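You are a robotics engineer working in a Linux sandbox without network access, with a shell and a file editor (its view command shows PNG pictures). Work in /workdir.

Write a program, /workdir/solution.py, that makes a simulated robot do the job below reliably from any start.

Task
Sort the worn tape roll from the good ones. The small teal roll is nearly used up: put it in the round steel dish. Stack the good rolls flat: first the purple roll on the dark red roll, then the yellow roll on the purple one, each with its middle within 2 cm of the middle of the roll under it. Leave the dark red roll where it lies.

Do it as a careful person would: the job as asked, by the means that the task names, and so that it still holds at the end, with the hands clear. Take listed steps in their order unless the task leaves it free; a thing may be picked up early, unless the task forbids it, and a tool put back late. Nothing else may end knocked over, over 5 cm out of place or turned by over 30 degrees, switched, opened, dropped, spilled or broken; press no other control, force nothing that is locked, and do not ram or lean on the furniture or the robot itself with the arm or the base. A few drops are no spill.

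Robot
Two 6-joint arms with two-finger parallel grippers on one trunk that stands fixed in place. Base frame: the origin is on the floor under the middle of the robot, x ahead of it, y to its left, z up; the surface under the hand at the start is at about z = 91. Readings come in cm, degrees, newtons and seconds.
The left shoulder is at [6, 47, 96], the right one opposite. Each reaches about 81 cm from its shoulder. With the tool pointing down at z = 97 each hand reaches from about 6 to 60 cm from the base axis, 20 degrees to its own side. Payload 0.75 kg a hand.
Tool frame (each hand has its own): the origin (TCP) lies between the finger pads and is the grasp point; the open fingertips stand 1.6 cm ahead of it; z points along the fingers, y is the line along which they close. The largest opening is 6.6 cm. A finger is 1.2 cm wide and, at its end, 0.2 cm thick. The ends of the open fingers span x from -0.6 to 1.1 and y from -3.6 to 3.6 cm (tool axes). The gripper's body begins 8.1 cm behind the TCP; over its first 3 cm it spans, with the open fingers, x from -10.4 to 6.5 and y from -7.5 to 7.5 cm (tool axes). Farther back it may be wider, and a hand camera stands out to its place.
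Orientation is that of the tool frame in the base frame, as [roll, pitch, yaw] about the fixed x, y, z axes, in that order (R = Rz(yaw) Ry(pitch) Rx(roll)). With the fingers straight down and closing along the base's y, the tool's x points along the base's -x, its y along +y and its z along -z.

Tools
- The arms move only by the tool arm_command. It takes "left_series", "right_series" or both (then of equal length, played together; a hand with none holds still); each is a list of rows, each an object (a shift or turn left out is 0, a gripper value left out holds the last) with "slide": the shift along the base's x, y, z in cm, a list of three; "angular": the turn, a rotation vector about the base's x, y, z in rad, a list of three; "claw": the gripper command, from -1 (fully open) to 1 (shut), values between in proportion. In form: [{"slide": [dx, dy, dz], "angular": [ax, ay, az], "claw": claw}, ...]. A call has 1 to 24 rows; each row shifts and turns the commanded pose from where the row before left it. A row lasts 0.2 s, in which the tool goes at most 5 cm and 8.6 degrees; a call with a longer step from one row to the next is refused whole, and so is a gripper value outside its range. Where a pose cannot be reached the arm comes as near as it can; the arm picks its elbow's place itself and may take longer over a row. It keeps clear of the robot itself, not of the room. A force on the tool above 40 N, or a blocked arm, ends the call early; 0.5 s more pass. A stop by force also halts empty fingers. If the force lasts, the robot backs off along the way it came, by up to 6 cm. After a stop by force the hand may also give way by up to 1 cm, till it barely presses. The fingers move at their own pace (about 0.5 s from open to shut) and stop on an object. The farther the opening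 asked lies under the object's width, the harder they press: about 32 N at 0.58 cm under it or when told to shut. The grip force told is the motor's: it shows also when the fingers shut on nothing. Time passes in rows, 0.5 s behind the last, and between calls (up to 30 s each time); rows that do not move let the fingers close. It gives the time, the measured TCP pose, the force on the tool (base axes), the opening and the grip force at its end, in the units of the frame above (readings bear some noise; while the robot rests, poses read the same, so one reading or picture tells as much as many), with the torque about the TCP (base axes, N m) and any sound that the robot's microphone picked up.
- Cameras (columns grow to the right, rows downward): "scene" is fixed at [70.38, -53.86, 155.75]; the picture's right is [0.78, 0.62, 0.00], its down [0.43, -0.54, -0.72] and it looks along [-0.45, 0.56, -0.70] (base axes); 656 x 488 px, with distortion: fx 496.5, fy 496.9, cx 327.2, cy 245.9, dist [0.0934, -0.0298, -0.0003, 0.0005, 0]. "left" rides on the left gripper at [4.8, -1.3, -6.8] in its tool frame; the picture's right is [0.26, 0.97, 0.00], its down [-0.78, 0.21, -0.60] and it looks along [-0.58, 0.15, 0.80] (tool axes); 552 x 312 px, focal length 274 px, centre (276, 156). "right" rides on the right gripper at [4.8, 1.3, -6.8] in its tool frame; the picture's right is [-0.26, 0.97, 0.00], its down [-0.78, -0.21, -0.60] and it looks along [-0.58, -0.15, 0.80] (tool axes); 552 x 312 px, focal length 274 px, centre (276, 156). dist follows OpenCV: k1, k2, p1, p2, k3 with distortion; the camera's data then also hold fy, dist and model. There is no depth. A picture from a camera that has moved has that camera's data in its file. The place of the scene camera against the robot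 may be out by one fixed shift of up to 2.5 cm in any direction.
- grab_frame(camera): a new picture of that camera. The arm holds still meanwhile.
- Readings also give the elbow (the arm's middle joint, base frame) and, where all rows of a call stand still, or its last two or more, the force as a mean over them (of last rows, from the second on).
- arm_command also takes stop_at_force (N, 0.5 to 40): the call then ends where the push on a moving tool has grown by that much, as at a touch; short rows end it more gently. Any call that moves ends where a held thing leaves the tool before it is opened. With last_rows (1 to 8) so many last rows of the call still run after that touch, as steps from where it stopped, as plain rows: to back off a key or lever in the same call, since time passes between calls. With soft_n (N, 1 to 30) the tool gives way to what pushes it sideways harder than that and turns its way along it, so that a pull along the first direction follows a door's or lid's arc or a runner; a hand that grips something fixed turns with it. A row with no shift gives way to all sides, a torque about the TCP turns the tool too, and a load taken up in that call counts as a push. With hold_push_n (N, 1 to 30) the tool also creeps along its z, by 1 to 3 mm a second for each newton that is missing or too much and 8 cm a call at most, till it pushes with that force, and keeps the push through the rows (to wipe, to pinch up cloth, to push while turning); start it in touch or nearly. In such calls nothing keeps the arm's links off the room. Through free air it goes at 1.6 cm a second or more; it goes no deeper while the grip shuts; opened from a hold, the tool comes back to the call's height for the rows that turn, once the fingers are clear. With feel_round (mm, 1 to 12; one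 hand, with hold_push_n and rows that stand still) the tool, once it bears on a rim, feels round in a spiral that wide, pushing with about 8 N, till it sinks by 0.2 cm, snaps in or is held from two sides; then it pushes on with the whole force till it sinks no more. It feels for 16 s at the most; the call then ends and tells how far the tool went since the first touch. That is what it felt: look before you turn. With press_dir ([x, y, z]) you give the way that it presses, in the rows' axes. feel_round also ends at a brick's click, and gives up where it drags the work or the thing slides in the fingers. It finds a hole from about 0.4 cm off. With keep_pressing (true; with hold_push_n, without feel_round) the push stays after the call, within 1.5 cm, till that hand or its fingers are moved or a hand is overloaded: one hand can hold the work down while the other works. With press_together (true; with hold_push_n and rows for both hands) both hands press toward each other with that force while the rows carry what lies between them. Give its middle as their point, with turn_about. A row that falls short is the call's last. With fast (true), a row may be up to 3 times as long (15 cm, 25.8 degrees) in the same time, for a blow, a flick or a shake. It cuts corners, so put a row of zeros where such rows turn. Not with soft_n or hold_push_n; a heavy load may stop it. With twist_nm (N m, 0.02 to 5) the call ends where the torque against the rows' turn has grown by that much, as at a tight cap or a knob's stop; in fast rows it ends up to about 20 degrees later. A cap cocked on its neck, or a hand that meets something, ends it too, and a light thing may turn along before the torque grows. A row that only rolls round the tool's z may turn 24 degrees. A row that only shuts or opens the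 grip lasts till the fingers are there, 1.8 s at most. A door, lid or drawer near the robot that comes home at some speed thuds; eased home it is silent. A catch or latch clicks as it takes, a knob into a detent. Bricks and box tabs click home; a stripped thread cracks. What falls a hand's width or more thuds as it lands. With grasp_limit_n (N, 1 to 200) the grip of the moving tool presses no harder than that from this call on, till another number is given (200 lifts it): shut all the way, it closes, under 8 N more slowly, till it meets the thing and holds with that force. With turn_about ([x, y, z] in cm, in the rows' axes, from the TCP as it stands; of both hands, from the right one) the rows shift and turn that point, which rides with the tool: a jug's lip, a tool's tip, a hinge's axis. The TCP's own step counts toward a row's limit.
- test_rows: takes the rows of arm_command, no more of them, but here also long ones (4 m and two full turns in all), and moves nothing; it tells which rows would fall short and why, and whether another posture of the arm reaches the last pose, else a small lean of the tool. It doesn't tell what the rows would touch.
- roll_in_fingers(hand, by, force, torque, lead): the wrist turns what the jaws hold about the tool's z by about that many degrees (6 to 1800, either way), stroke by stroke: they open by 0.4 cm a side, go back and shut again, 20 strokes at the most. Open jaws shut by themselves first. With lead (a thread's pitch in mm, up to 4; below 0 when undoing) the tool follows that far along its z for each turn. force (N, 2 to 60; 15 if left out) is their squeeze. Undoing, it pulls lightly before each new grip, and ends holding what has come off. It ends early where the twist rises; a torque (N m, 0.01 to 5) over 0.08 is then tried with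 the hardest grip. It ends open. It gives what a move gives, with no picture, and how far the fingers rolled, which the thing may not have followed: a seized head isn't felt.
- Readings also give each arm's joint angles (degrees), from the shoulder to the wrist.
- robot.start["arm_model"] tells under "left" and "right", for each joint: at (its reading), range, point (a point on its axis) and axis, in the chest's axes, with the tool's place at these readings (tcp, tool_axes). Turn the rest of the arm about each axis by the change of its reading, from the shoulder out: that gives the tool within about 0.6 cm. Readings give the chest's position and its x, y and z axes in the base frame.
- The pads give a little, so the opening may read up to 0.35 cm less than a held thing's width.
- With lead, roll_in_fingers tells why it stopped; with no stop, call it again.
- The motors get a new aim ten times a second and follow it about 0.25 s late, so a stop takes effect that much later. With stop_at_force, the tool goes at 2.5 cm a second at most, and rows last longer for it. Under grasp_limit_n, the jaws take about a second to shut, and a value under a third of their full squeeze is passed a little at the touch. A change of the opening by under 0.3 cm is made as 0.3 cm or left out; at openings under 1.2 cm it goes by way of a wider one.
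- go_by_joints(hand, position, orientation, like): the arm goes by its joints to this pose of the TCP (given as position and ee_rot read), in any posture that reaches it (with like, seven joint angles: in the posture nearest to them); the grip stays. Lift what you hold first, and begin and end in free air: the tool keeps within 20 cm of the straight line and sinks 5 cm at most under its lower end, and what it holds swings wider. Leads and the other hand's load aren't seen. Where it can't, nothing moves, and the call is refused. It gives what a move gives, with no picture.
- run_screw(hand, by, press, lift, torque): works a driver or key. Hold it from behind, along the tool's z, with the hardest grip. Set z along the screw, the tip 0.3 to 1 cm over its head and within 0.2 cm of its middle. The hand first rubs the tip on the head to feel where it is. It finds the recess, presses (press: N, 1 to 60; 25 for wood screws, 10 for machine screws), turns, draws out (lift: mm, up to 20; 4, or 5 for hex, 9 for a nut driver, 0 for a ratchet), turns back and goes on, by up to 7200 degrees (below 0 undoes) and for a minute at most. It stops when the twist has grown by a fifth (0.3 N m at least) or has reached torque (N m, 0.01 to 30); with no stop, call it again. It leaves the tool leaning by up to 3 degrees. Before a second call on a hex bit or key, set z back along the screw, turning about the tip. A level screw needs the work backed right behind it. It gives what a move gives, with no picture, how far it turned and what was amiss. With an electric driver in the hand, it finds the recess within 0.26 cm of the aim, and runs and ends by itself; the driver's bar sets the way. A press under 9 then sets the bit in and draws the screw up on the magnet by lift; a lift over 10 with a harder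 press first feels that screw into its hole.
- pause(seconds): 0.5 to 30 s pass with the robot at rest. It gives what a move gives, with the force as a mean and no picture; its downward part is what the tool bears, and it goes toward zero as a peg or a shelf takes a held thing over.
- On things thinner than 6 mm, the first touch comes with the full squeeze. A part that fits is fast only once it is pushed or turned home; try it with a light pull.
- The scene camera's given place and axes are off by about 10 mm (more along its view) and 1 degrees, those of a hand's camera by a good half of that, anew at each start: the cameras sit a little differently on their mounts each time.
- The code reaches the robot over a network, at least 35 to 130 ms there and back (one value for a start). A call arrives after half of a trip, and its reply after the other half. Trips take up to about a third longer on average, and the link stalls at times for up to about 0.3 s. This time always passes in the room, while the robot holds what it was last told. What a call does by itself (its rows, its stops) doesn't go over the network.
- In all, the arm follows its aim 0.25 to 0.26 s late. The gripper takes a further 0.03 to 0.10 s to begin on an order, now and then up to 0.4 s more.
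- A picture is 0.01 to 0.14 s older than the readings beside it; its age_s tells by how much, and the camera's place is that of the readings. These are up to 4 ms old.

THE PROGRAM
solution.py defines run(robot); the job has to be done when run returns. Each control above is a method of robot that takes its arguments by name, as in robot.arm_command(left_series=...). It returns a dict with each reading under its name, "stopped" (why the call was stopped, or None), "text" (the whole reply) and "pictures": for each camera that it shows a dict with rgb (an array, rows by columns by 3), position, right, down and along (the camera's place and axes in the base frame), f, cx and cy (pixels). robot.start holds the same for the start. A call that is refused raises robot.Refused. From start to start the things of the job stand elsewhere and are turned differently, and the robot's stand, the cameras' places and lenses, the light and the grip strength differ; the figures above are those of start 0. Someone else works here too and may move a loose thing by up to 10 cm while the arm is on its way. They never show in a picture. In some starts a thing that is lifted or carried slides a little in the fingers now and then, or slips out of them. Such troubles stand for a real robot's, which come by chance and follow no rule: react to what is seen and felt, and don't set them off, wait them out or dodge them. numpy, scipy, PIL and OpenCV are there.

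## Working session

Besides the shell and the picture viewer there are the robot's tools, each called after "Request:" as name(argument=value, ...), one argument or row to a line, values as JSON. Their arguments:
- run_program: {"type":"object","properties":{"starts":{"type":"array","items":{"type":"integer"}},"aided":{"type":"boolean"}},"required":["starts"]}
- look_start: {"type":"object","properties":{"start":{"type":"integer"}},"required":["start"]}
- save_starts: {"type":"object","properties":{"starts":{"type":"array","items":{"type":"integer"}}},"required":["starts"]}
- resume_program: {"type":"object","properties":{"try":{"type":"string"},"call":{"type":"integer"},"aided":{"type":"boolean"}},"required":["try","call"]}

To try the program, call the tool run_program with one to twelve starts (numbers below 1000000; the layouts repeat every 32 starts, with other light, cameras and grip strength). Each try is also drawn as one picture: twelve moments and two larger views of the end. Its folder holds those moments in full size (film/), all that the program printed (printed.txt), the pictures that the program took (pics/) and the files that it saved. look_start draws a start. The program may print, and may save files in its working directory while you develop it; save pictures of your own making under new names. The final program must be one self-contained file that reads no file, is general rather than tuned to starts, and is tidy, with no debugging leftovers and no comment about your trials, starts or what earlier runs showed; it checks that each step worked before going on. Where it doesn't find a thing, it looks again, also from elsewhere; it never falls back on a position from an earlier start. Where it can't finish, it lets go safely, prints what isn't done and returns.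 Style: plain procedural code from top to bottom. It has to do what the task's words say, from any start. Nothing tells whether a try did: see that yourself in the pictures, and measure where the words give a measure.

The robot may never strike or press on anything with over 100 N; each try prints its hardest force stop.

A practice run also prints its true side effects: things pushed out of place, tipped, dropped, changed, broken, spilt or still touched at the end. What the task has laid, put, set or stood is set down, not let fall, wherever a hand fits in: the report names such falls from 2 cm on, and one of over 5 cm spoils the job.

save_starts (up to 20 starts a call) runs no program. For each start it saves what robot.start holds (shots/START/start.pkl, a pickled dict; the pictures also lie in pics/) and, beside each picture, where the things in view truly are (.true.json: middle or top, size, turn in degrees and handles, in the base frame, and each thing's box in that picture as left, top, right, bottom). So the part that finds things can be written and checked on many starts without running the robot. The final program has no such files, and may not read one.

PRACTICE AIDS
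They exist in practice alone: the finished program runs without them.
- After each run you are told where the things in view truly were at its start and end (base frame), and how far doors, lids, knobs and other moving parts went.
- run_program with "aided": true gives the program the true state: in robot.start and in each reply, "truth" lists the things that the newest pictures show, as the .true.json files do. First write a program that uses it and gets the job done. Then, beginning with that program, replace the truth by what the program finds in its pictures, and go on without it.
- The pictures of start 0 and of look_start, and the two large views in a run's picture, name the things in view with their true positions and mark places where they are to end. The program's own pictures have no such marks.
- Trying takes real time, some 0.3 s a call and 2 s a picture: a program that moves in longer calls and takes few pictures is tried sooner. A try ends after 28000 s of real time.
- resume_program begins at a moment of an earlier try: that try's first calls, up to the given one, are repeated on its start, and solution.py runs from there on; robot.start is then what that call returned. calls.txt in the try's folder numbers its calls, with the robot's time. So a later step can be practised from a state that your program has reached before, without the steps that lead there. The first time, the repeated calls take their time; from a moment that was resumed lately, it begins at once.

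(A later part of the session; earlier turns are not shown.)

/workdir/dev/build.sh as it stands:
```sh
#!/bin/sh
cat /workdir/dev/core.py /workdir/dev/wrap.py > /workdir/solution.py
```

Request:
run_program(
  starts=[100,101,102,103,104,105,106,107,108,109,110,111],
)

```text
start 100: the program ran to its end; ended at 169 s after 137 calls; force stops 0; side effects: none; picture: runs/014_start100/film.png
truly, at the start (base frame, cm): tape roll middle [52.7, 6.4, 92.2], turned -133.0 degrees; steel parts dish middle [50.0, 22.9, 93.1], turned -81.0 degrees; tape roll middle [42.5, -11.6, 92.2], turned 58.0 degrees; tape roll middle [55.0, -8.0, 92.2], turned -90.0 degrees; tape roll middle [54.3, -23.0, 92.2], turned -89.0 degrees; 19 mm wrench middle [46.7, -34.6, 91.4], turned -46.0 degrees; 13 mm wrench middle [42.7, -38.9, 91.4], turned -68.0 degrees; second drawer middle [56.1, -3.9, 75.7], slid to 0.0 (shut 0.0, open 42.0)
truly, at the end (base frame, cm): tape roll middle [50.6, 23.9, 93.6], turned -123.0 degrees; steel parts dish middle [50.0, 22.9, 93.1], turned -81.0 degrees; tape roll middle [55.1, -8.1, 94.6], turned 51.0 degrees; tape roll middle [55.0, -8.0, 92.2], turned -90.0 degrees; tape roll middle [55.0, -8.1, 97.0], turned -75.0 degrees; 13 mm wrench middle [42.7, -38.9, 91.4], turned -68.0 degrees; 19 mm wrench middle [46.7, -34.6, 91.4], turned -46.0 degrees; work lamp middle [49.3, -60.8, 96.4], turned -66.0 degrees; tool box lid middle [72.7, -38.6, 101.1], turned to -0.0 degrees (shut 0.0, open 105.0); sanding block middle [75.5, -37.0, 103.5], turned -66.0 degrees; tool box middle [72.8, -38.5, 95.6], turned -68.0 degrees
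truly, parts that move: second drawer slides from 0 (shut) to 420 (open) mm: 0 at the start, 0 to 0 on the way, 0 at the end; tool box lid turns from 0 (shut) to 105 (open) degrees: -0 at the start, -0 to -0 on the way, -0 at the end; first drawer slides from 0 (shut) to 420 (open) mm: 0 at the start, 0 to 0 on the way, 0 at the end; drill bit case lid turns from 0 (shut) to 105 (open) degrees: -0 at the start, -0 to -0 on the way, -0 at the end

start 101: the program ran to its end; ended at 251 s after 216 calls; force stops 0; side effects: none; picture: runs/014_start101/film.png
truly, at the start (base frame, cm): tape roll middle [35.7, 12.2, 92.2], turned -111.0 degrees; steel parts dish middle [45.9, 27.8, 93.1], turned 169.0 degrees; tape roll middle [38.9, -13.6, 92.2], turned -5.0 degrees; tape roll middle [46.6, 9.6, 92.2], turned 6.0 degrees; tape roll middle [51.0, -17.0, 92.2], turned -90.0 degrees; 19 mm wrench middle [41.7, -29.5, 91.4], turned -46.0 degrees; 13 mm wrench middle [37.7, -33.9, 91.4], turned -68.0 degrees; drill bit case lid middle [69.5, 1.5, 103.2], turned to -0.0 degrees (shut 0.0, open 105.0); second drawer middle [51.1, 1.1, 75.7], slid to 0.0 (shut 0.0, open 42.0); drill bit case middle [69.5, 1.5, 96.9], turned -88.0 degrees; basket middle [69.5, 1.5, 96.2], turned -88.0 degrees
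truly, at the end (base frame, cm): tape roll middle [46.0, 28.0, 93.6], turned -88.0 degrees; steel parts dish middle [45.9, 27.8, 93.1], turned 169.0 degrees; tape roll middle [46.7, 9.4, 94.6], turned -1.0 degrees; tape roll middle [46.6, 9.6, 92.2], turned 6.0 degrees; tape roll middle [46.5, 9.4, 97.0], turned -53.0 degrees; 13 mm wrench middle [37.7, -33.9, 91.4], turned -68.0 degrees; 19 mm wrench middle [41.7, -29.5, 91.4], turned -46.0 degrees; work lamp middle [44.3, -55.8, 96.4], turned -66.0 degrees; tool box lid middle [67.7, -33.5, 101.1], turned to -0.0 degrees (shut 0.0, open 105.0); tool box middle [67.8, -33.5, 95.6], turned -68.0 degrees
truly, parts that move: drill bit case lid turns from 0 (shut) to 105 (open) degrees: -0 at the start, -0 to -0 on the way, -0 at the end; second drawer slides from 0 (shut) to 420 (open) mm: 0 at the start, 0 to 0 on the way, 0 at the end; tool box lid turns from 0 (shut) to 105 (open) degrees: -0 at the start, -0 to -0 on the way, -0 at the end; first drawer slides from 0 (shut) to 420 (open) mm: 0 at the start, 0 to 0 on the way, 0 at the end
The purple roll slipped out of the fingers.

start 102: the program ran to its end; ended at 190 s after 164 calls; force stops 0; side effects: none; picture: runs/014_start102/film.png
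truly, at the start (base frame, cm): tape roll middle [31.5, -0.8, 92.2], turned -91.0 degrees; steel parts dish middle [36.7, 15.6, 93.1], turned -152.0 degrees; tape roll middle [32.2, -12.6, 92.2], turned 159.0 degrees; tape roll middle [45.0, -8.0, 92.2], turned -90.0 degrees; tape roll middle [43.7, -29.0, 92.2], turned 7.0 degrees; 19 mm wrench middle [36.7, -34.5, 91.4], turned -46.0 degrees; 13 mm wrench middle [32.7, -38.9, 91.4], turned -68.0 degrees; drill bit case lid middle [64.5, -3.5, 103.2], turned to -0.0 degrees (shut 0.0, open 105.0); second drawer middle [46.1, -3.9, 75.7], slid to 0.0 (shut 0.0, open 42.0); drill bit case middle [64.5, -3.5, 96.9], turned -88.0 degrees; basket middle [64.5, -3.5, 96.2], turned -88.0 degrees; tool box lid middle [62.7, -38.5, 101.1], turned to -0.0 degrees (shut 0.0, open 105.0); sanding block middle [65.5, -37.0, 103.5], turned -66.0 degrees; tool box middle [62.8, -38.5, 95.6], turned -68.0 degrees
truly, at the end (base frame, cm): tape roll middle [37.3, 16.3, 93.6], turned -72.0 degrees; steel parts dish middle [36.7, 15.6, 93.1], turned -152.0 degrees; tape roll middle [45.0, -7.9, 94.6], turned 154.0 degrees; tape roll middle [45.2, -7.9, 92.2], turned -91.0 degrees; tape roll middle [44.9, -7.8, 97.0], turned 25.0 degrees; 13 mm wrench middle [32.7, -38.9, 91.4], turned -68.0 degrees; 19 mm wrench middle [36.7, -34.5, 91.4], turned -46.0 degrees; work lamp middle [39.3, -60.8, 96.4], turned -66.0 degrees; tool box lid middle [62.7, -38.5, 101.1], turned to -0.0 degrees (shut 0.0, open 105.0); sanding block middle [65.5, -37.0, 103.5], turned -66.0 degrees; tool box middle [62.8, -38.5, 95.6], turned -68.0 degrees
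truly, parts that move: drill bit case lid turns from 0 (shut) to 105 (open) degrees: -0 at the start, -0 to -0 on the way, -0 at the end; second drawer slides from 0 (shut) to 420 (open) mm: 0 at the start, 0 to 0 on the way, 0 at the end; tool box lid turns from 0 (shut) to 105 (open) degrees: -0 at the start, -0 to -0 on the way, -0 at the end; first drawer slides from 0 (shut) to 420 (open) mm: 0 at the start, 0 to 0 on the way, 0 at the end
The purple roll slipped out of the fingers.

start 103: the program ran to its end; ended at 178 s after 150 calls; force stops 0; side effects: none; picture: runs/014_start103/film.png
truly, at the start (base frame, cm): tape roll middle [33.5, -3.0, 92.2], turned -26.0 degrees; steel parts dish middle [36.4, 18.5, 93.1], turned -67.0 degrees; tape roll middle [33.1, -15.5, 92.2], turned 148.0 degrees; tape roll middle [45.0, -13.0, 92.2], turned -90.0 degrees; tape roll middle [44.1, -31.2, 92.2], turned -90.0 degrees; 19 mm wrench middle [36.7, -39.6, 91.4], turned -46.0 degrees; 13 mm wrench middle [32.7, -43.9, 91.4], turned -68.0 degrees; drill bit case lid middle [64.5, -8.5, 103.2], turned to -0.0 degrees (shut 0.0, open 105.0); drill bit case middle [64.5, -8.5, 96.9], turned -88.0 degrees; basket middle [64.5, -8.5, 96.2], turned -88.0 degrees; tool box lid middle [62.7, -43.6, 101.1], turned to -0.0 degrees (shut 0.0, open 105.0); sanding block middle [65.5, -42.0, 103.5], turned -66.0 degrees
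truly, at the end (base frame, cm): tape roll middle [36.7, 17.8, 93.6], turned -9.0 degrees; steel parts dish middle [36.4, 18.5, 93.1], turned -67.0 degrees; tape roll middle [44.9, -13.4, 94.6], turned 143.0 degrees; tape roll middle [45.0, -13.0, 92.2], turned -90.0 degrees; tape roll middle [44.8, -13.6, 97.0], turned -71.0 degrees; 19 mm wrench middle [36.7, -39.6, 91.4], turned -46.0 degrees; 13 mm wrench middle [32.7, -43.9, 91.4], turned -68.0 degrees; tool box lid middle [62.7, -43.6, 101.1], turned to -0.0 degrees (shut 0.0, open 105.0); tool box middle [62.8, -43.5, 95.6], turned -68.0 degrees; drill bit case lid middle [64.5, -8.5, 103.2], turned to -0.0 degrees (shut 0.0, open 105.0)
truly, parts that move: drill bit case lid turns from 0 (shut) to 105 (open) degrees: -0 at the start, -0 to -0 on the way, -0 at the end; tool box lid turns from 0 (shut) to 105 (open) degrees: -0 at the start, -0 to -0 on the way, -0 at the end; first drawer slides from 0 (shut) to 420 (open) mm: 0 at the start, 0 to 0 on the way, 0 at the end; second drawer slides from 0 (shut) to 420 (open) mm: 0 at the start, 0 to 0 on the way, 0 at the end

start 104: the program ran to its end; ended at 167 s after 143 calls; force stops 0; side effects: none; picture: runs/014_start104/film.png
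truly, at the start (base frame, cm): tape roll middle [37.6, -2.9, 92.2], turned 23.0 degrees; steel parts dish middle [38.4, 14.4, 93.1], turned -161.0 degrees; tape roll middle [37.5, -19.5, 92.2], turned -126.0 degrees; tape roll middle [50.0, -13.0, 92.2], turned -90.0 degrees; tape roll middle [51.0, -27.0, 92.2], turned -90.0 degrees; 19 mm wrench middle [41.7, -39.6, 91.4], turned -46.0 degrees; 13 mm wrench middle [37.7, -43.9, 91.4], turned -68.0 degrees; second drawer middle [51.1, -8.9, 75.7], slid to 0.0 (shut 0.0, open 42.0); drill bit case lid middle [69.5, -8.5, 103.2], turned to -0.0 degrees (shut 0.0, open 105.0)
truly, at the end (base frame, cm): tape roll middle [38.9, 14.9, 93.6], turned 35.0 degrees; steel parts dish middle [38.4, 14.4, 93.1], turned -161.0 degrees; tape roll middle [49.9, -13.1, 94.6], turned -126.0 degrees; tape roll middle [50.0, -13.0, 92.2], turned -90.0 degrees; tape roll middle [49.8, -13.3, 97.0], turned -74.0 degrees; 13 mm wrench middle [37.7, -43.9, 91.4], turned -68.0 degrees; 19 mm wrench middle [41.7, -39.6, 91.4], turned -46.0 degrees; work lamp middle [44.3, -65.8, 96.4], turned -66.0 degrees; tool box lid middle [67.7, -43.6, 101.1], turned to -0.0 degrees (shut 0.0, open 105.0); tool box middle [67.8, -43.5, 95.6], turned -68.0 degrees
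truly, parts that move: second drawer slides from 0 (shut) to 420 (open) mm: 0 at the start, 0 to 0 on the way, 0 at the end; drill bit case lid turns from 0 (shut) to 105 (open) degrees: -0 at the start, -0 to -0 on the way, -0 at the end; tool box lid turns from 0 (shut) to 105 (open) degrees: -0 at the start, -0 to -0 on the way, -0 at the end; first drawer slides from 0 (shut) to 420 (open) mm: 0 at the start, 0 to 0 on the way, 0 at the end

start 105: the program ran to its end; ended at 172 s after 140 calls; force stops 0; side effects: none; picture: runs/014_start105/film.png
truly, at the start (base frame, cm): tape roll middle [29.6, 3.6, 92.2], turned -18.0 degrees; steel parts dish middle [35.9, 27.7, 93.1], turned 71.0 degrees; tape roll middle [31.2, -11.7, 92.2], turned -43.0 degrees; tape roll middle [44.4, -2.2, 92.2], turned 98.0 degrees; tape roll middle [46.0, -17.0, 92.2], turned -90.0 degrees; 19 mm wrench middle [36.7, -29.5, 91.4], turned -46.0 degrees; 13 mm wrench middle [32.7, -33.9, 91.4], turned -68.0 degrees; second drawer middle [46.1, 1.1, 75.7], slid to 0.0 (shut 0.0, open 42.0); drill bit case lid middle [64.5, 1.5, 103.2], turned to -0.0 degrees (shut 0.0, open 105.0); drill bit case middle [64.5, 1.5, 96.9], turned -88.0 degrees; basket middle [64.5, 1.5, 96.2], turned -88.0 degrees; tool box lid middle [62.7, -33.5, 101.1], turned to -0.0 degrees (shut 0.0, open 105.0)
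truly, at the end (base frame, cm): tape roll middle [36.2, 28.4, 93.6], turned 9.0 degrees; steel parts dish middle [35.9, 27.7, 93.1], turned 71.0 degrees; tape roll middle [44.4, -2.3, 94.6], turned -41.0 degrees; tape roll middle [44.4, -2.2, 92.2], turned 98.0 degrees; tape roll middle [44.4, -2.1, 97.0], turned -70.0 degrees; 13 mm wrench middle [32.7, -33.9, 91.4], turned -68.0 degrees; 19 mm wrench middle [36.7, -29.5, 91.4], turned -46.0 degrees; work lamp middle [39.3, -55.8, 96.4], turned -66.0 degrees; tool box lid middle [62.7, -33.5, 101.1], turned to -0.0 degrees (shut 0.0, open 105.0); sanding block middle [65.5, -32.0, 103.5], turned -66.0 degrees; tool box middle [62.8, -33.5, 95.6], turned -68.0 degrees; 22 mm wrench middle [43.6, -70.2, 92.9], turned -16.0 degrees; 19 mm wrench middle [42.5, -70.8, 92.4], turned 10.0 degrees; circuit tester middle [31.9, -76.4, 92.0], turned -57.0 degrees; 22 mm wrench middle [44.6, -73.3, 91.5], turned -14.0 degrees
truly, parts that move: second drawer slides from 0 (shut) to 420 (open) mm: 0 at the start, 0 to 0 on the way, 0 at the end; drill bit case lid turns from 0 (shut) to 105 (open) degrees: -0 at the start, -0 to -0 on the way, -0 at the end; tool box lid turns from 0 (shut) to 105 (open) degrees: -0 at the start, -0 to -0 on the way, -0 at the end; first drawer slides from 0 (shut) to 420 (open) mm: 0 at the start, 0 to 0 on the way, 0 at the end

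start 106: the program ran to its end; ended at 183 s after 149 calls; force stops 0; side effects: none; picture: runs/014_start106/film.png
truly, at the start (base frame, cm): tape roll middle [33.6, -2.1, 92.2], turned 4.0 degrees; steel parts dish middle [40.8, 15.3, 93.1], turned 158.0 degrees; tape roll middle [32.6, -16.3, 92.2], turned 39.0 degrees; tape roll middle [45.0, -8.0, 92.2], turned -90.0 degrees; tape roll middle [44.9, -25.0, 92.2], turned 176.0 degrees; 19 mm wrench middle [36.7, -34.6, 91.4], turned -46.0 degrees; 13 mm wrench middle [32.7, -38.9, 91.4], turned -68.0 degrees; drill bit case lid middle [64.5, -3.5, 103.2], turned to -0.0 degrees (shut 0.0, open 105.0); tool box lid middle [62.7, -38.6, 101.1], turned to -0.0 degrees (shut 0.0, open 105.0); second drawer middle [46.1, -3.9, 75.7], slid to 0.0 (shut 0.0, open 42.0); drill bit case middle [64.5, -3.5, 96.9], turned -88.0 degrees; basket middle [64.5, -3.5, 96.2], turned -88.0 degrees; tool box middle [62.8, -38.5, 95.6], turned -68.0 degrees
truly, at the end (base frame, cm): tape roll middle [41.5, 16.0, 93.6], turned 17.0 degrees; steel parts dish middle [40.8, 15.3, 93.1], turned 158.0 degrees; tape roll middle [44.7, -8.2, 94.6], turned 40.0 degrees; tape roll middle [45.0, -8.0, 92.2], turned -90.0 degrees; tape roll middle [44.6, -8.3, 97.0], turned -161.0 degrees; 13 mm wrench middle [32.7, -38.9, 91.4], turned -68.0 degrees; 19 mm wrench middle [36.7, -34.6, 91.4], turned -46.0 degrees; work lamp middle [39.3, -60.8, 96.4], turned -66.0 degrees; tool box lid middle [62.7, -38.6, 101.1], turned to -0.0 degrees (shut 0.0, open 105.0); tool box middle [62.8, -38.5, 95.6], turned -68.0 degrees
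truly, parts that move: drill bit case lid turns from 0 (shut) to 105 (open) degrees: -0 at the start, -0 to -0 on the way, -0 at the end; tool box lid turns from 0 (shut) to 105 (open) degrees: -0 at the start, -0 to -0 on the way, -0 at the end; second drawer slides from 0 (shut) to 420 (open) mm: 0 at the start, 0 to 0 on the way, 0 at the end; first drawer slides from 0 (shut) to 420 (open) mm: 0 at the start, 0 to 0 on the way, 0 at the end

start 107: the program ran to its end; ended at 171 s after 145 calls; force stops 0; side effects: none; picture: runs/014_start107/film.png
truly, at the start (base frame, cm): tape roll middle [37.1, 2.8, 92.2], turned 6.0 degrees; steel parts dish middle [36.1, 17.5, 93.1], turned -68.0 degrees; tape roll middle [29.6, -12.6, 92.2], turned 1.0 degrees; tape roll middle [45.0, -8.0, 92.2], turned -90.0 degrees; tape roll middle [42.8, -26.6, 92.2], turned -145.0 degrees; 19 mm wrench middle [36.7, -34.6, 91.4], turned -46.0 degrees; 13 mm wrench middle [32.7, -38.9, 91.4], turned -68.0 degrees; drill bit case lid middle [64.5, -3.5, 103.2], turned to -0.0 degrees (shut 0.0, open 105.0); drill bit case middle [64.5, -3.5, 96.9], turned -88.0 degrees; basket middle [64.5, -3.5, 96.2], turned -88.0 degrees; tool box lid middle [62.7, -38.6, 101.1], turned to -0.0 degrees (shut 0.0, open 105.0); sanding block middle [65.5, -37.0, 103.5], turned -66.0 degrees; tool box middle [62.8, -38.5, 95.6], turned -68.0 degrees
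truly, at the end (base frame, cm): tape roll middle [36.3, 16.6, 93.6], turned 9.0 degrees; steel parts dish middle [36.1, 17.5, 93.1], turned -68.0 degrees; tape roll middle [44.8, -8.1, 94.6], turned -4.0 degrees; tape roll middle [45.0, -8.0, 92.2], turned -90.0 degrees; tape roll middle [44.7, -8.1, 97.0], turned -123.0 degrees; 13 mm wrench middle [32.7, -38.9, 91.4], turned -68.0 degrees; 19 mm wrench middle [36.7, -34.6, 91.4], turned -46.0 degrees; work lamp middle [39.3, -60.8, 96.4], turned -66.0 degrees; tool box lid middle [62.7, -38.6, 101.1], turned to -0.0 degrees (shut 0.0, open 105.0); sanding block middle [65.5, -37.0, 103.5], turned -66.0 degrees; tool box middle [62.8, -38.5, 95.6], turned -68.0 degrees
truly, parts that move: drill bit case lid turns from 0 (shut) to 105 (open) degrees: -0 at the start, -0 to -0 on the way, -0 at the end; tool box lid turns from 0 (shut) to 105 (open) degrees: -0 at the start, -0 to -0 on the way, -0 at the end; first drawer slides from 0 (shut) to 420 (open) mm: 0 at the start, 0 to 0 on the way, 0 at the end; second drawer slides from 0 (shut) to 420 (open) mm: 0 at the start, 0 to 0 on the way, 0 at the end

start 108: the program ran to its end; ended at 167 s after 142 calls; force stops 0; side effects: none; picture: runs/014_start108/film.png
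truly, at the start (base frame, cm): tape roll middle [32.2, -1.0, 92.2], turned 43.0 degrees; steel parts dish middle [37.7, 17.8, 93.1], turned 65.0 degrees; tape roll middle [29.8, -16.8, 92.2], turned -80.0 degrees; tape roll middle [45.0, -8.0, 92.2], turned -90.0 degrees; tape roll middle [42.2, -28.2, 92.2], turned -172.0 degrees; 19 mm wrench middle [36.7, -34.6, 91.4], turned -46.0 degrees; 13 mm wrench middle [32.7, -38.9, 91.4], turned -68.0 degrees; tool box lid middle [62.7, -38.6, 101.1], turned to -0.0 degrees (shut 0.0, open 105.0); sanding block middle [65.5, -37.0, 103.5], turned -66.0 degrees; tool box middle [62.8, -38.5, 95.6], turned -68.0 degrees; work lamp middle [39.3, -60.8, 96.4], turned -66.0 degrees; lamp button middle [40.3, -63.5, 99.9], slid to -0.0 (shut 0.0, open 0.2); drill bit case lid middle [64.5, -3.5, 103.2], turned to -0.0 degrees (shut 0.0, open 105.0); second drawer middle [46.1, -3.9, 75.7], slid to 0.0 (shut 0.0, open 42.0); drill bit case middle [64.5, -3.5, 96.9], turned -88.0 degrees; basket middle [64.5, -3.5, 96.2], turned -88.0 degrees
truly, at the end (base frame, cm): tape roll middle [38.0, 18.4, 93.6], turned 55.0 degrees; steel parts dish middle [37.7, 17.8, 93.1], turned 65.0 degrees; tape roll middle [45.0, -8.2, 94.6], turned -78.0 degrees; tape roll middle [45.0, -8.0, 92.2], turned -90.0 degrees; tape roll middle [45.0, -8.1, 97.0], turned -152.0 degrees; 13 mm wrench middle [32.7, -38.9, 91.4], turned -68.0 degrees; 19 mm wrench middle [36.7, -34.6, 91.4], turned -46.0 degrees; lamp button middle [40.3, -63.5, 99.9], slid to -0.0 (shut 0.0, open 0.2); work lamp middle [39.3, -60.8, 96.4], turned -66.0 degrees; tool box lid middle [62.7, -38.6, 101.1], turned to -0.0 degrees (shut 0.0, open 105.0); sanding block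 middle [65.5, -37.0, 103.5], turned -66.0 degrees; tool box middle [62.8, -38.5, 95.6], turned -68.0 degrees; 22 mm wrench middle [43.6, -75.3, 92.9], turned -16.0 degrees; 19 mm wrench middle [42.5, -75.8, 92.4], turned 10.0 degrees
truly, parts that move: tool box lid turns from 0 (shut) to 105 (open) degrees: -0 at the start, -0 to -0 on the way, -0 at the end; lamp button slides from 0 (shut) to 2 (open) mm: -0 at the start, -0 to -0 on the way, -0 at the end; drill bit case lid turns from 0 (shut) to 105 (open) degrees: -0 at the start, -0 to -0 on the way, -0 at the end; second drawer slides from 0 (shut) to 420 (open) mm: 0 at the start, 0 to 0 on the way, 0 at the end; first drawer slides from 0 (shut) to 420 (open) mm: 0 at the start, 0 to 0 on the way, 0 at the end

start 109: the program ran to its end; ended at 235 s after 188 calls; force stops 0; side effects: tape amber tipped; picture: runs/014_start109/film.png
truly, at the start (base frame, cm): tape roll middle [39.8, 10.0, 92.2], turned -99.0 degrees; steel parts dish middle [47.0, 25.7, 93.1], turned -73.0 degrees; tape roll middle [44.1, -4.2, 92.2], turned 77.0 degrees; tape roll middle [55.0, 2.0, 92.2], turned -90.0 degrees; tape roll middle [52.1, -16.8, 92.2], turned -81.0 degrees; 19 mm wrench middle [46.7, -24.6, 91.4], turned -46.0 degrees; 13 mm wrench middle [42.7, -28.9, 91.4], turned -68.0 degrees
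truly, at the end (base frame, cm): tape roll middle [47.2, 25.9, 93.6], turned -79.0 degrees; steel parts dish middle [47.0, 25.7, 93.1], turned -73.0 degrees; tape roll middle [55.0, 2.1, 94.6], turned 89.0 degrees; tape roll middle [55.0, 2.0, 92.2], turned -90.0 degrees; tape roll middle [55.0, 2.1, 97.0], turned 2.0 degrees; 13 mm wrench middle [42.7, -28.9, 91.4], turned -68.0 degrees; 19 mm wrench middle [46.7, -24.6, 91.4], turned -46.0 degrees; work lamp middle [49.3, -50.8, 96.4], turned -66.0 degrees; tool box lid middle [72.7, -28.6, 101.1], turned to -0.0 degrees (shut 0.0, open 105.0); tester lead middle [34.4, -65.2, 80.6]; tool box middle [72.8, -28.5, 95.6], turned -68.0 degrees
truly, parts that move: tool box lid turns from 0 (shut) to 105 (open) degrees: -0 at the start, -0 to -0 on the way, -0 at the end; drill bit case lid turns from 0 (shut) to 105 (open) degrees: -0 at the start, -0 to -0 on the way, -0 at the end; second drawer slides from 0 (shut) to 420 (open) mm: 0 at the start, 0 to 0 on the way, 0 at the end; first drawer slides from 0 (shut) to 420 (open) mm: 0 at the start, 0 to 0 on the way, 0 at the end

start 110: the program ran to its end; ended at 175 s after 147 calls; force stops 0; side effects: none; picture: runs/014_start110/film.png
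truly, at the start (base frame, cm): tape roll middle [30.3, -2.9, 92.2], turned -33.0 degrees; steel parts dish middle [38.2, 14.0, 93.1], turned 65.0 degrees; tape roll middle [32.8, -16.4, 92.2], turned 52.0 degrees; tape roll middle [45.0, -8.0, 92.2], turned -90.0 degrees; tape roll middle [46.0, -22.0, 92.2], turned -90.0 degrees; 19 mm wrench middle [36.7, -34.6, 91.4], turned -46.0 degrees; 13 mm wrench middle [32.7, -38.9, 91.4], turned -68.0 degrees; drill bit case lid middle [64.5, -3.5, 103.2], turned to -0.0 degrees (shut 0.0, open 105.0); second drawer middle [46.1, -3.9, 75.7], slid to 0.0 (shut 0.0, open 42.0); drill bit case middle [64.5, -3.5, 96.9], turned -88.0 degrees; basket middle [64.5, -3.5, 96.2], turned -88.0 degrees; tool box lid middle [62.7, -38.6, 101.1], turned to -0.0 degrees (shut 0.0, open 105.0); sanding block middle [65.5, -37.0, 103.5], turned -66.0 degrees; tool box middle [62.8, -38.5, 95.6], turned -68.0 degrees
truly, at the end (base frame, cm): tape roll middle [38.5, 15.1, 93.6], turned -16.0 degrees; steel parts dish middle [38.2, 14.0, 93.1], turned 65.0 degrees; tape roll middle [44.8, -8.2, 94.6], turned 52.0 degrees; tape roll middle [45.0, -8.0, 92.2], turned -90.0 degrees; tape roll middle [44.7, -8.2, 97.0], turned -73.0 degrees; 13 mm wrench middle [32.7, -38.9, 91.4], turned -68.0 degrees; 19 mm wrench middle [36.7, -34.6, 91.4], turned -46.0 degrees; work lamp middle [39.3, -60.8, 96.4], turned -66.0 degrees; tool box middle [62.8, -38.5, 95.6], turned -68.0 degrees
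truly, parts that move: drill bit case lid turns from 0 (shut) to 105 (open) degrees: -0 at the start, -0 to -0 on the way, -0 at the end; second drawer slides from 0 (shut) to 420 (open) mm: 0 at the start, 0 to 0 on the way, 0 at the end; tool box lid turns from 0 (shut) to 105 (open) degrees: -0 at the start, -0 to -0 on the way, -0 at the end; first drawer slides from 0 (shut) to 420 (open) mm: 0 at the start, 0 to 0 on the way, 0 at the end

start 111: the program ran to its end; ended at 172 s after 142 calls; force stops 0; side effects: none; picture: runs/014_start111/film.png
truly, at the start (base frame, cm): tape roll middle [36.4, -0.2, 92.2], turned -83.0 degrees; steel parts dish middle [43.6, 13.4, 93.1], turned -91.0 degrees; tape roll middle [35.0, -18.4, 92.2], turned 166.0 degrees; tape roll middle [47.8, -10.6, 92.2], turned 173.0 degrees; tape roll middle [49.8, -25.3, 92.2], turned -98.0 degrees; 19 mm wrench middle [41.7, -34.6, 91.4], turned -46.0 degrees; 13 mm wrench middle [37.7, -38.9, 91.4], turned -68.0 degrees; second drawer middle [51.1, -3.9, 75.7], slid to 0.0 (shut 0.0, open 42.0); drill bit case lid middle [69.5, -3.5, 103.2], turned to -0.0 degrees (shut 0.0, open 105.0); drill bit case middle [69.5, -3.5, 96.9], turned -88.0 degrees; basket middle [69.5, -3.5, 96.2], turned -88.0 degrees
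truly, at the end (base frame, cm): tape roll middle [44.0, 14.2, 93.6], turned -64.0 degrees; steel parts dish middle [43.6, 13.4, 93.1], turned -91.0 degrees; tape roll middle [47.9, -10.8, 94.6], turned 165.0 degrees; tape roll middle [47.8, -10.6, 92.2], turned 173.0 degrees; tape roll middle [47.7, -11.0, 97.0], turned -84.0 degrees; 13 mm wrench middle [37.7, -38.9, 91.4], turned -68.0 degrees; 19 mm wrench middle [41.7, -34.6, 91.4], turned -46.0 degrees; work lamp middle [44.3, -60.8, 96.4], turned -66.0 degrees; tool box lid middle [67.7, -38.6, 101.1], turned to -0.0 degrees (shut 0.0, open 105.0); tool box middle [67.8, -38.5, 95.6], turned -68.0 degrees
truly, parts that move: second drawer slides from 0 (shut) to 420 (open) mm: 0 at the start, 0 to 0 on the way, 0 at the end; drill bit case lid turns from 0 (shut) to 105 (open) degrees: -0 at the start, -0 to -0 on the way, -0 at the end; tool box lid turns from 0 (shut) to 105 (open) degrees: -0 at the start, -0 to -0 on the way, -0 at the end; first drawer slides from 0 (shut) to 420 (open) mm: 0 at the start, 0 to 0 on the way, 0 at the end
```

View /workdir/runs/014_start109/film.png

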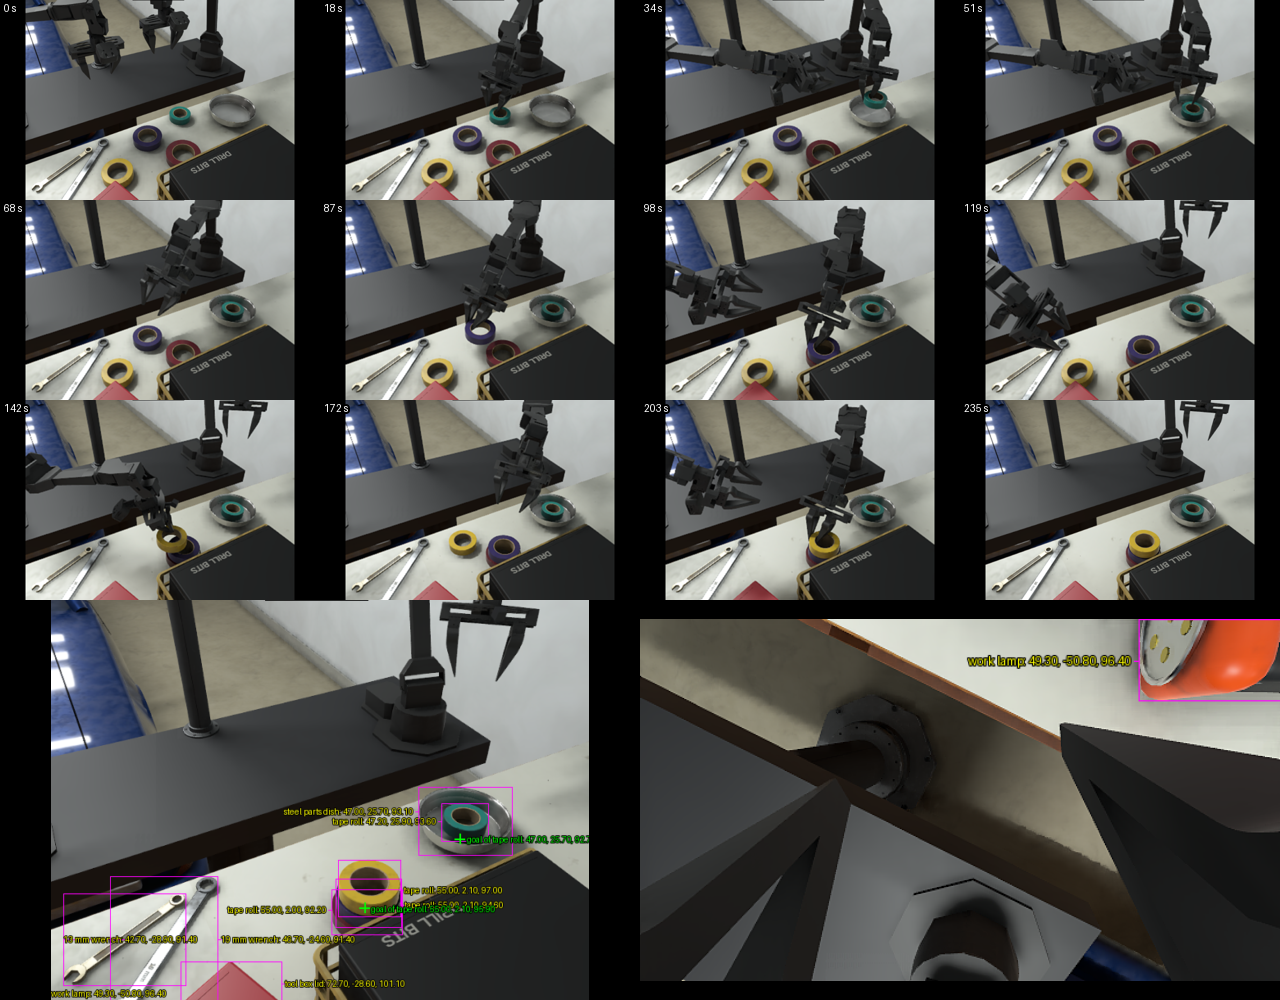

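```bash
cd /workdir && ls runs/014_start109 runs/014_start109/film && ls runs/014_start109/pics | grep png | tr '\n' ' ' && cat runs/014_start109/printed.txt && cut -c1-220 runs/014_start109/calls.txt | sed -n 85,190p; cat dev/mont.py
```

```text
runs/014_start109:
calls.txt
film
film.png
pics
printed.txt
solution.py

runs/014_start109/film:
00_0s.png
01_18s.png
02_34s.png
03_51s.png
04_68s.png
05_87s.png
06_98s.png
07_119s.png
08_142s.png
09_172s.png
10_203s.png
11_235s.png
000_left.png 000_right.png 000_scene.png 005_left.png 008_left.png 011_left.png 019_left.png 024_left.png 030_left.png 031_right.png 048_left.png 053_left.png 057_right.png 061_left.png 063_left.png 066_left.png 070_left.png 078_left.png 084_left.png 091_left.png 092_right.png 102_left.png 106_left.png 108_right.png 112_left.png 114_right.png 117_right.png 122_right.png 130_right.png 135_right.png 144_right.png 145_left.png 154_right.png 158_right.png 160_left.png 163_right.png 166_left.png 168_left.png 171_left.png 179_left.png 184_left.png 190_left.png 191_right.png 200_left.png 203_left.png 205_right.png 209_left.png 211_right.png 213_left.png 216_right.png 218_left.png 85 101.0 s grab_frame
86 102.5 s arm_command
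87 104.3 s arm_command
88 104.4 s grab_frame
89 108.0 s arm_command
90 108.2 s grab_frame
91 111.3 s arm_command
92 112.9 s arm_command
93 113.0 s grab_frame
94 116.8 s arm_command
95 116.9 s grab_frame
96 119.4 s arm_command
97 119.5 s grab_frame
98 121.1 s arm_command
99 123.1 s arm_command
100 124.3 s arm_command
101 125.6 s arm_command
102 125.7 s grab_frame
103 127.0 s arm_command
104 128.0 s arm_command
105 129.0 s arm_command
106 130.1 s arm_command
107 130.9 s arm_command
108 131.7 s arm_command
109 131.8 s grab_frame
110 133.3 s arm_command
111 135.4 s arm_command
112 136.8 s arm_command
113 136.9 s grab_frame
114 139.1 s arm_command
115 140.3 s arm_command
116 142.3 s arm_command
117 143.5 s arm_command
118 144.7 s arm_command
119 146.1 s arm_command
120 148.4 s arm_command
121 148.5 s grab_frame
122 149.1 s grab_frame
123 150.7 s arm_command
124 151.7 s arm_command
125 152.8 s arm_command
126 153.7 s arm_command
127 154.5 s arm_command
128 155.3 s arm_command
129 156.1 s arm_command
130 156.2 s grab_frame
131 157.8 s arm_command
132 159.6 s arm_command
133 159.8 s grab_frame
134 163.4 s arm_command
135 163.5 s grab_frame
136 166.6 s arm_command
137 167.8 s arm_command
138 167.9 s grab_frame
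139 171.6 s arm_command
140 171.7 s grab_frame
141 174.1 s arm_command
142 174.2 s grab_frame
143 175.8 s arm_command
144 177.7 s arm_command
145 177.8 s grab_frame
146 179.3 s arm_command
147 180.3 s arm_command
148 181.3 s arm_command
149 182.3 s arm_command
150 183.2 s arm_command
151 184.0 s arm_command
152 184.1 s grab_frame
153 185.7 s arm_command
154 187.9 s arm_command
155 189.3 s arm_command
156 190.6 s arm_command
157 190.7 s grab_frame
158 192.8 s arm_command
159 194.8 s arm_command
160 196.0 s arm_command
161 198.4 s arm_command
162 198.6 s grab_frame
163 199.0 s grab_frame
164 200.6 s arm_command
165 201.5 s arm_command
166 202.3 s arm_command
167 203.2 s arm_command
168 204.0 s arm_command
169 204.9 s arm_command
170 205.7 s arm_command
171 205.8 s grab_frame
172 207.3 s arm_command
173 209.1 s arm_command
174 209.2 s grab_frame
175 212.9 s arm_command
176 213.0 s grab_frame
177 216.0 s arm_command
178 218.1 s arm_command
179 218.2 s grab_frame
180 222.2 s arm_command
181 222.3 s grab_frame
182 226.1 s arm_command
183 226.2 s grab_frame
184 229.0 s arm_command
185 229.1 s grab_frame
186 232.2 s arm_command
187 232.3 s grab_frame
188 235.2 s arm_command
import sys, cv2, numpy as np, glob
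run=sys.argv[1]; names=sys.argv[2:]
ims=[]
for n in names:
    f=glob.glob(f'/workdir/runs/{run}*/pics/{int(n):03d}_*.png')[0]
    im=cv2.imread(f)
    if im.shape[0]!=312:
        s=312/im.shape[0]; im=cv2.resize(im,None,fx=s,fy=s,interpolation=cv2.INTER_AREA); im=cv2.copyMakeBorder(im,0,312-im.shape[0],0,552-im.shape[1],cv2.BORDER_CONSTANT)
    cv2.putText(im,f.split('/')[-1],(5,18),0,0.6,(0,0,255),2); ims.append(im)
while len(ims)%3: ims.append(np.zeros_like(ims[0]))
cv2.imwrite('/workdir/dev/m.png',np.vstack([np.hstack(ims[i:i+3]) for i in range(0,len(ims),3)]))
```

```bash
cd /workdir && python3 dev/mont.py 014_start109 122 130 135 144 145 154 158 160 163 166 171 179 184 190 191 200 203 205
```

```text
(no output)
```

View /workdir/dev/m.png

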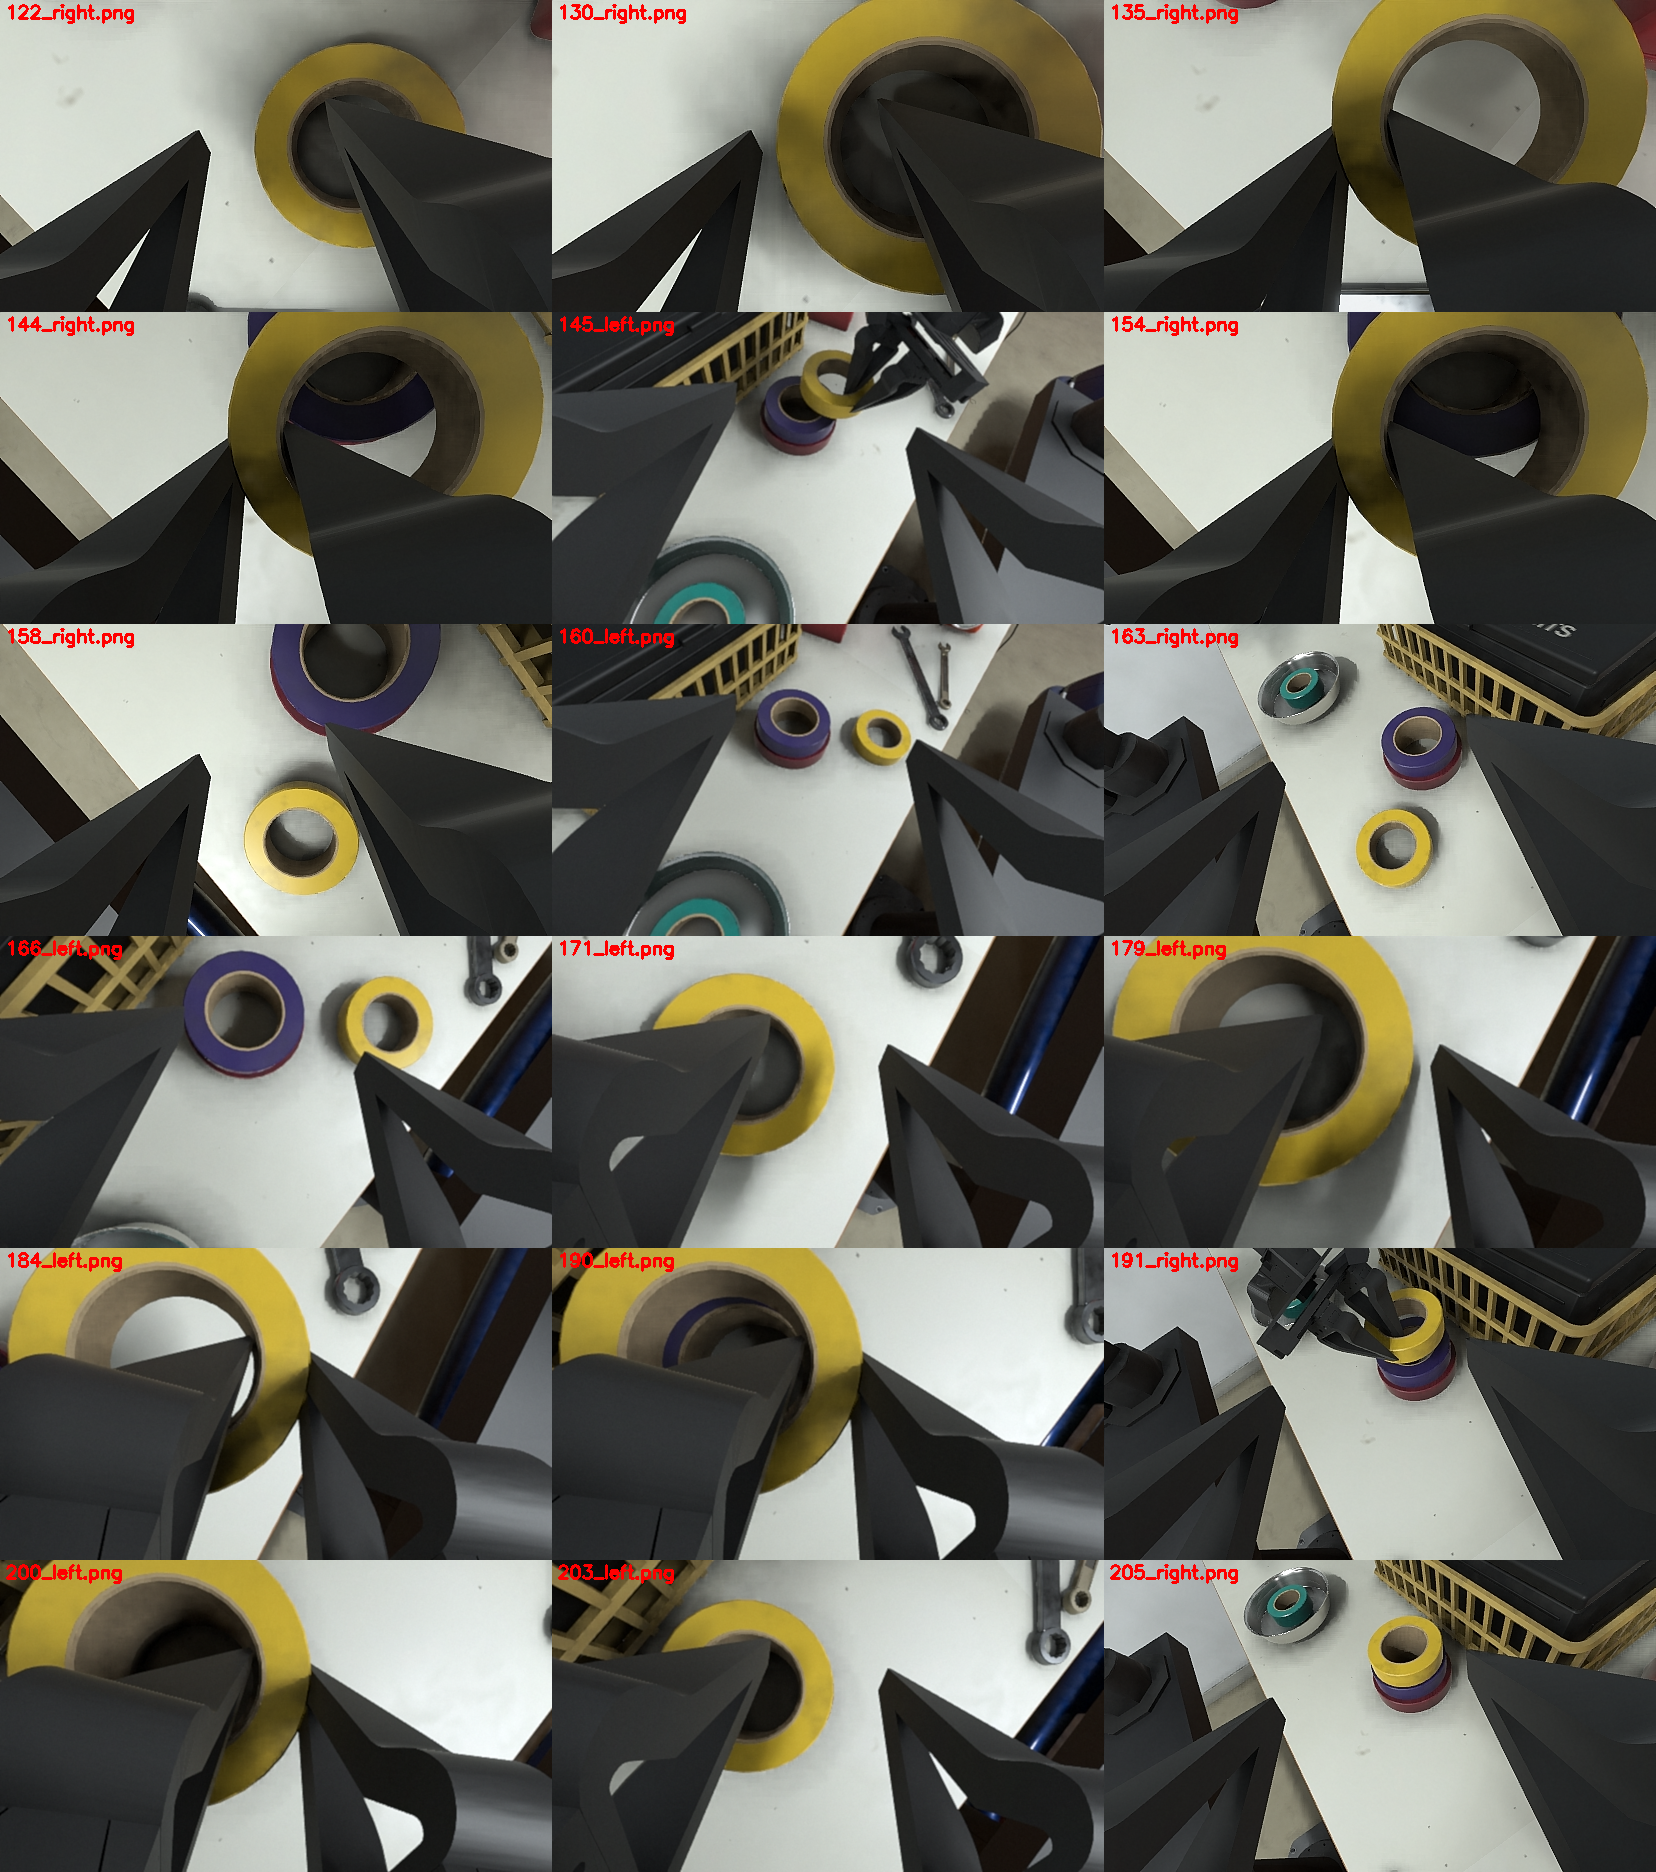

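```bash
cd /workdir && sh dev/build.sh
```

```text
(no output)
```

Request:
run_program(
  starts=[109],
  aided=true,
)

```text
start 109: the program ran to its end; ended at 359 s after 302 calls; force stops 0; side effects: none; picture: runs/015_start109/film.png
truly, at the start (base frame, cm): tape roll middle [39.8, 10.0, 92.2], turned -99.0 degrees; steel parts dish middle [47.0, 25.7, 93.1], turned -73.0 degrees; tape roll middle [44.1, -4.2, 92.2], turned 77.0 degrees; tape roll middle [55.0, 2.0, 92.2], turned -90.0 degrees; tape roll middle [52.1, -16.8, 92.2], turned -81.0 degrees; 19 mm wrench middle [46.7, -24.6, 91.4], turned -46.0 degrees; 13 mm wrench middle [42.7, -28.9, 91.4], turned -68.0 degrees
truly, at the end (base frame, cm): tape roll middle [47.3, 26.8, 93.6], turned -77.0 degrees; steel parts dish middle [47.0, 25.7, 93.1], turned -73.0 degrees; tape roll middle [54.9, 2.6, 94.6], turned 51.0 degrees; tape roll middle [55.4, 1.8, 92.2], turned -88.0 degrees; tape roll middle [55.1, 2.8, 97.0], turned -90.0 degrees; 13 mm wrench middle [42.7, -28.9, 91.4], turned -68.0 degrees; 19 mm wrench middle [46.7, -24.6, 91.4], turned -46.0 degrees; work lamp middle [49.3, -50.8, 96.4], turned -66.0 degrees; tool box lid middle [72.7, -28.6, 101.1], turned to -0.0 degrees (shut 0.0, open 105.0); tester lead middle [34.4, -65.2, 80.6]; tool box middle [72.8, -28.5, 95.6], turned -68.0 degrees
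truly, parts that move: tool box lid turns from 0 (shut) to 105 (open) degrees: -0 at the start, -0 to -0 on the way, -0 at the end; drill bit case lid turns from 0 (shut) to 105 (open) degrees: -0 at the start, -0 to -0 on the way, -0 at the end; second drawer slides from 0 (shut) to 420 (open) mm: 0 at the start, 0 to 0 on the way, 0 at the end; first drawer slides from 0 (shut) to 420 (open) mm: 0 at the start, 0 to 0 on the way, 0 at the end
picks 7 searches 0 moved 12 stops 0 notes 0
```

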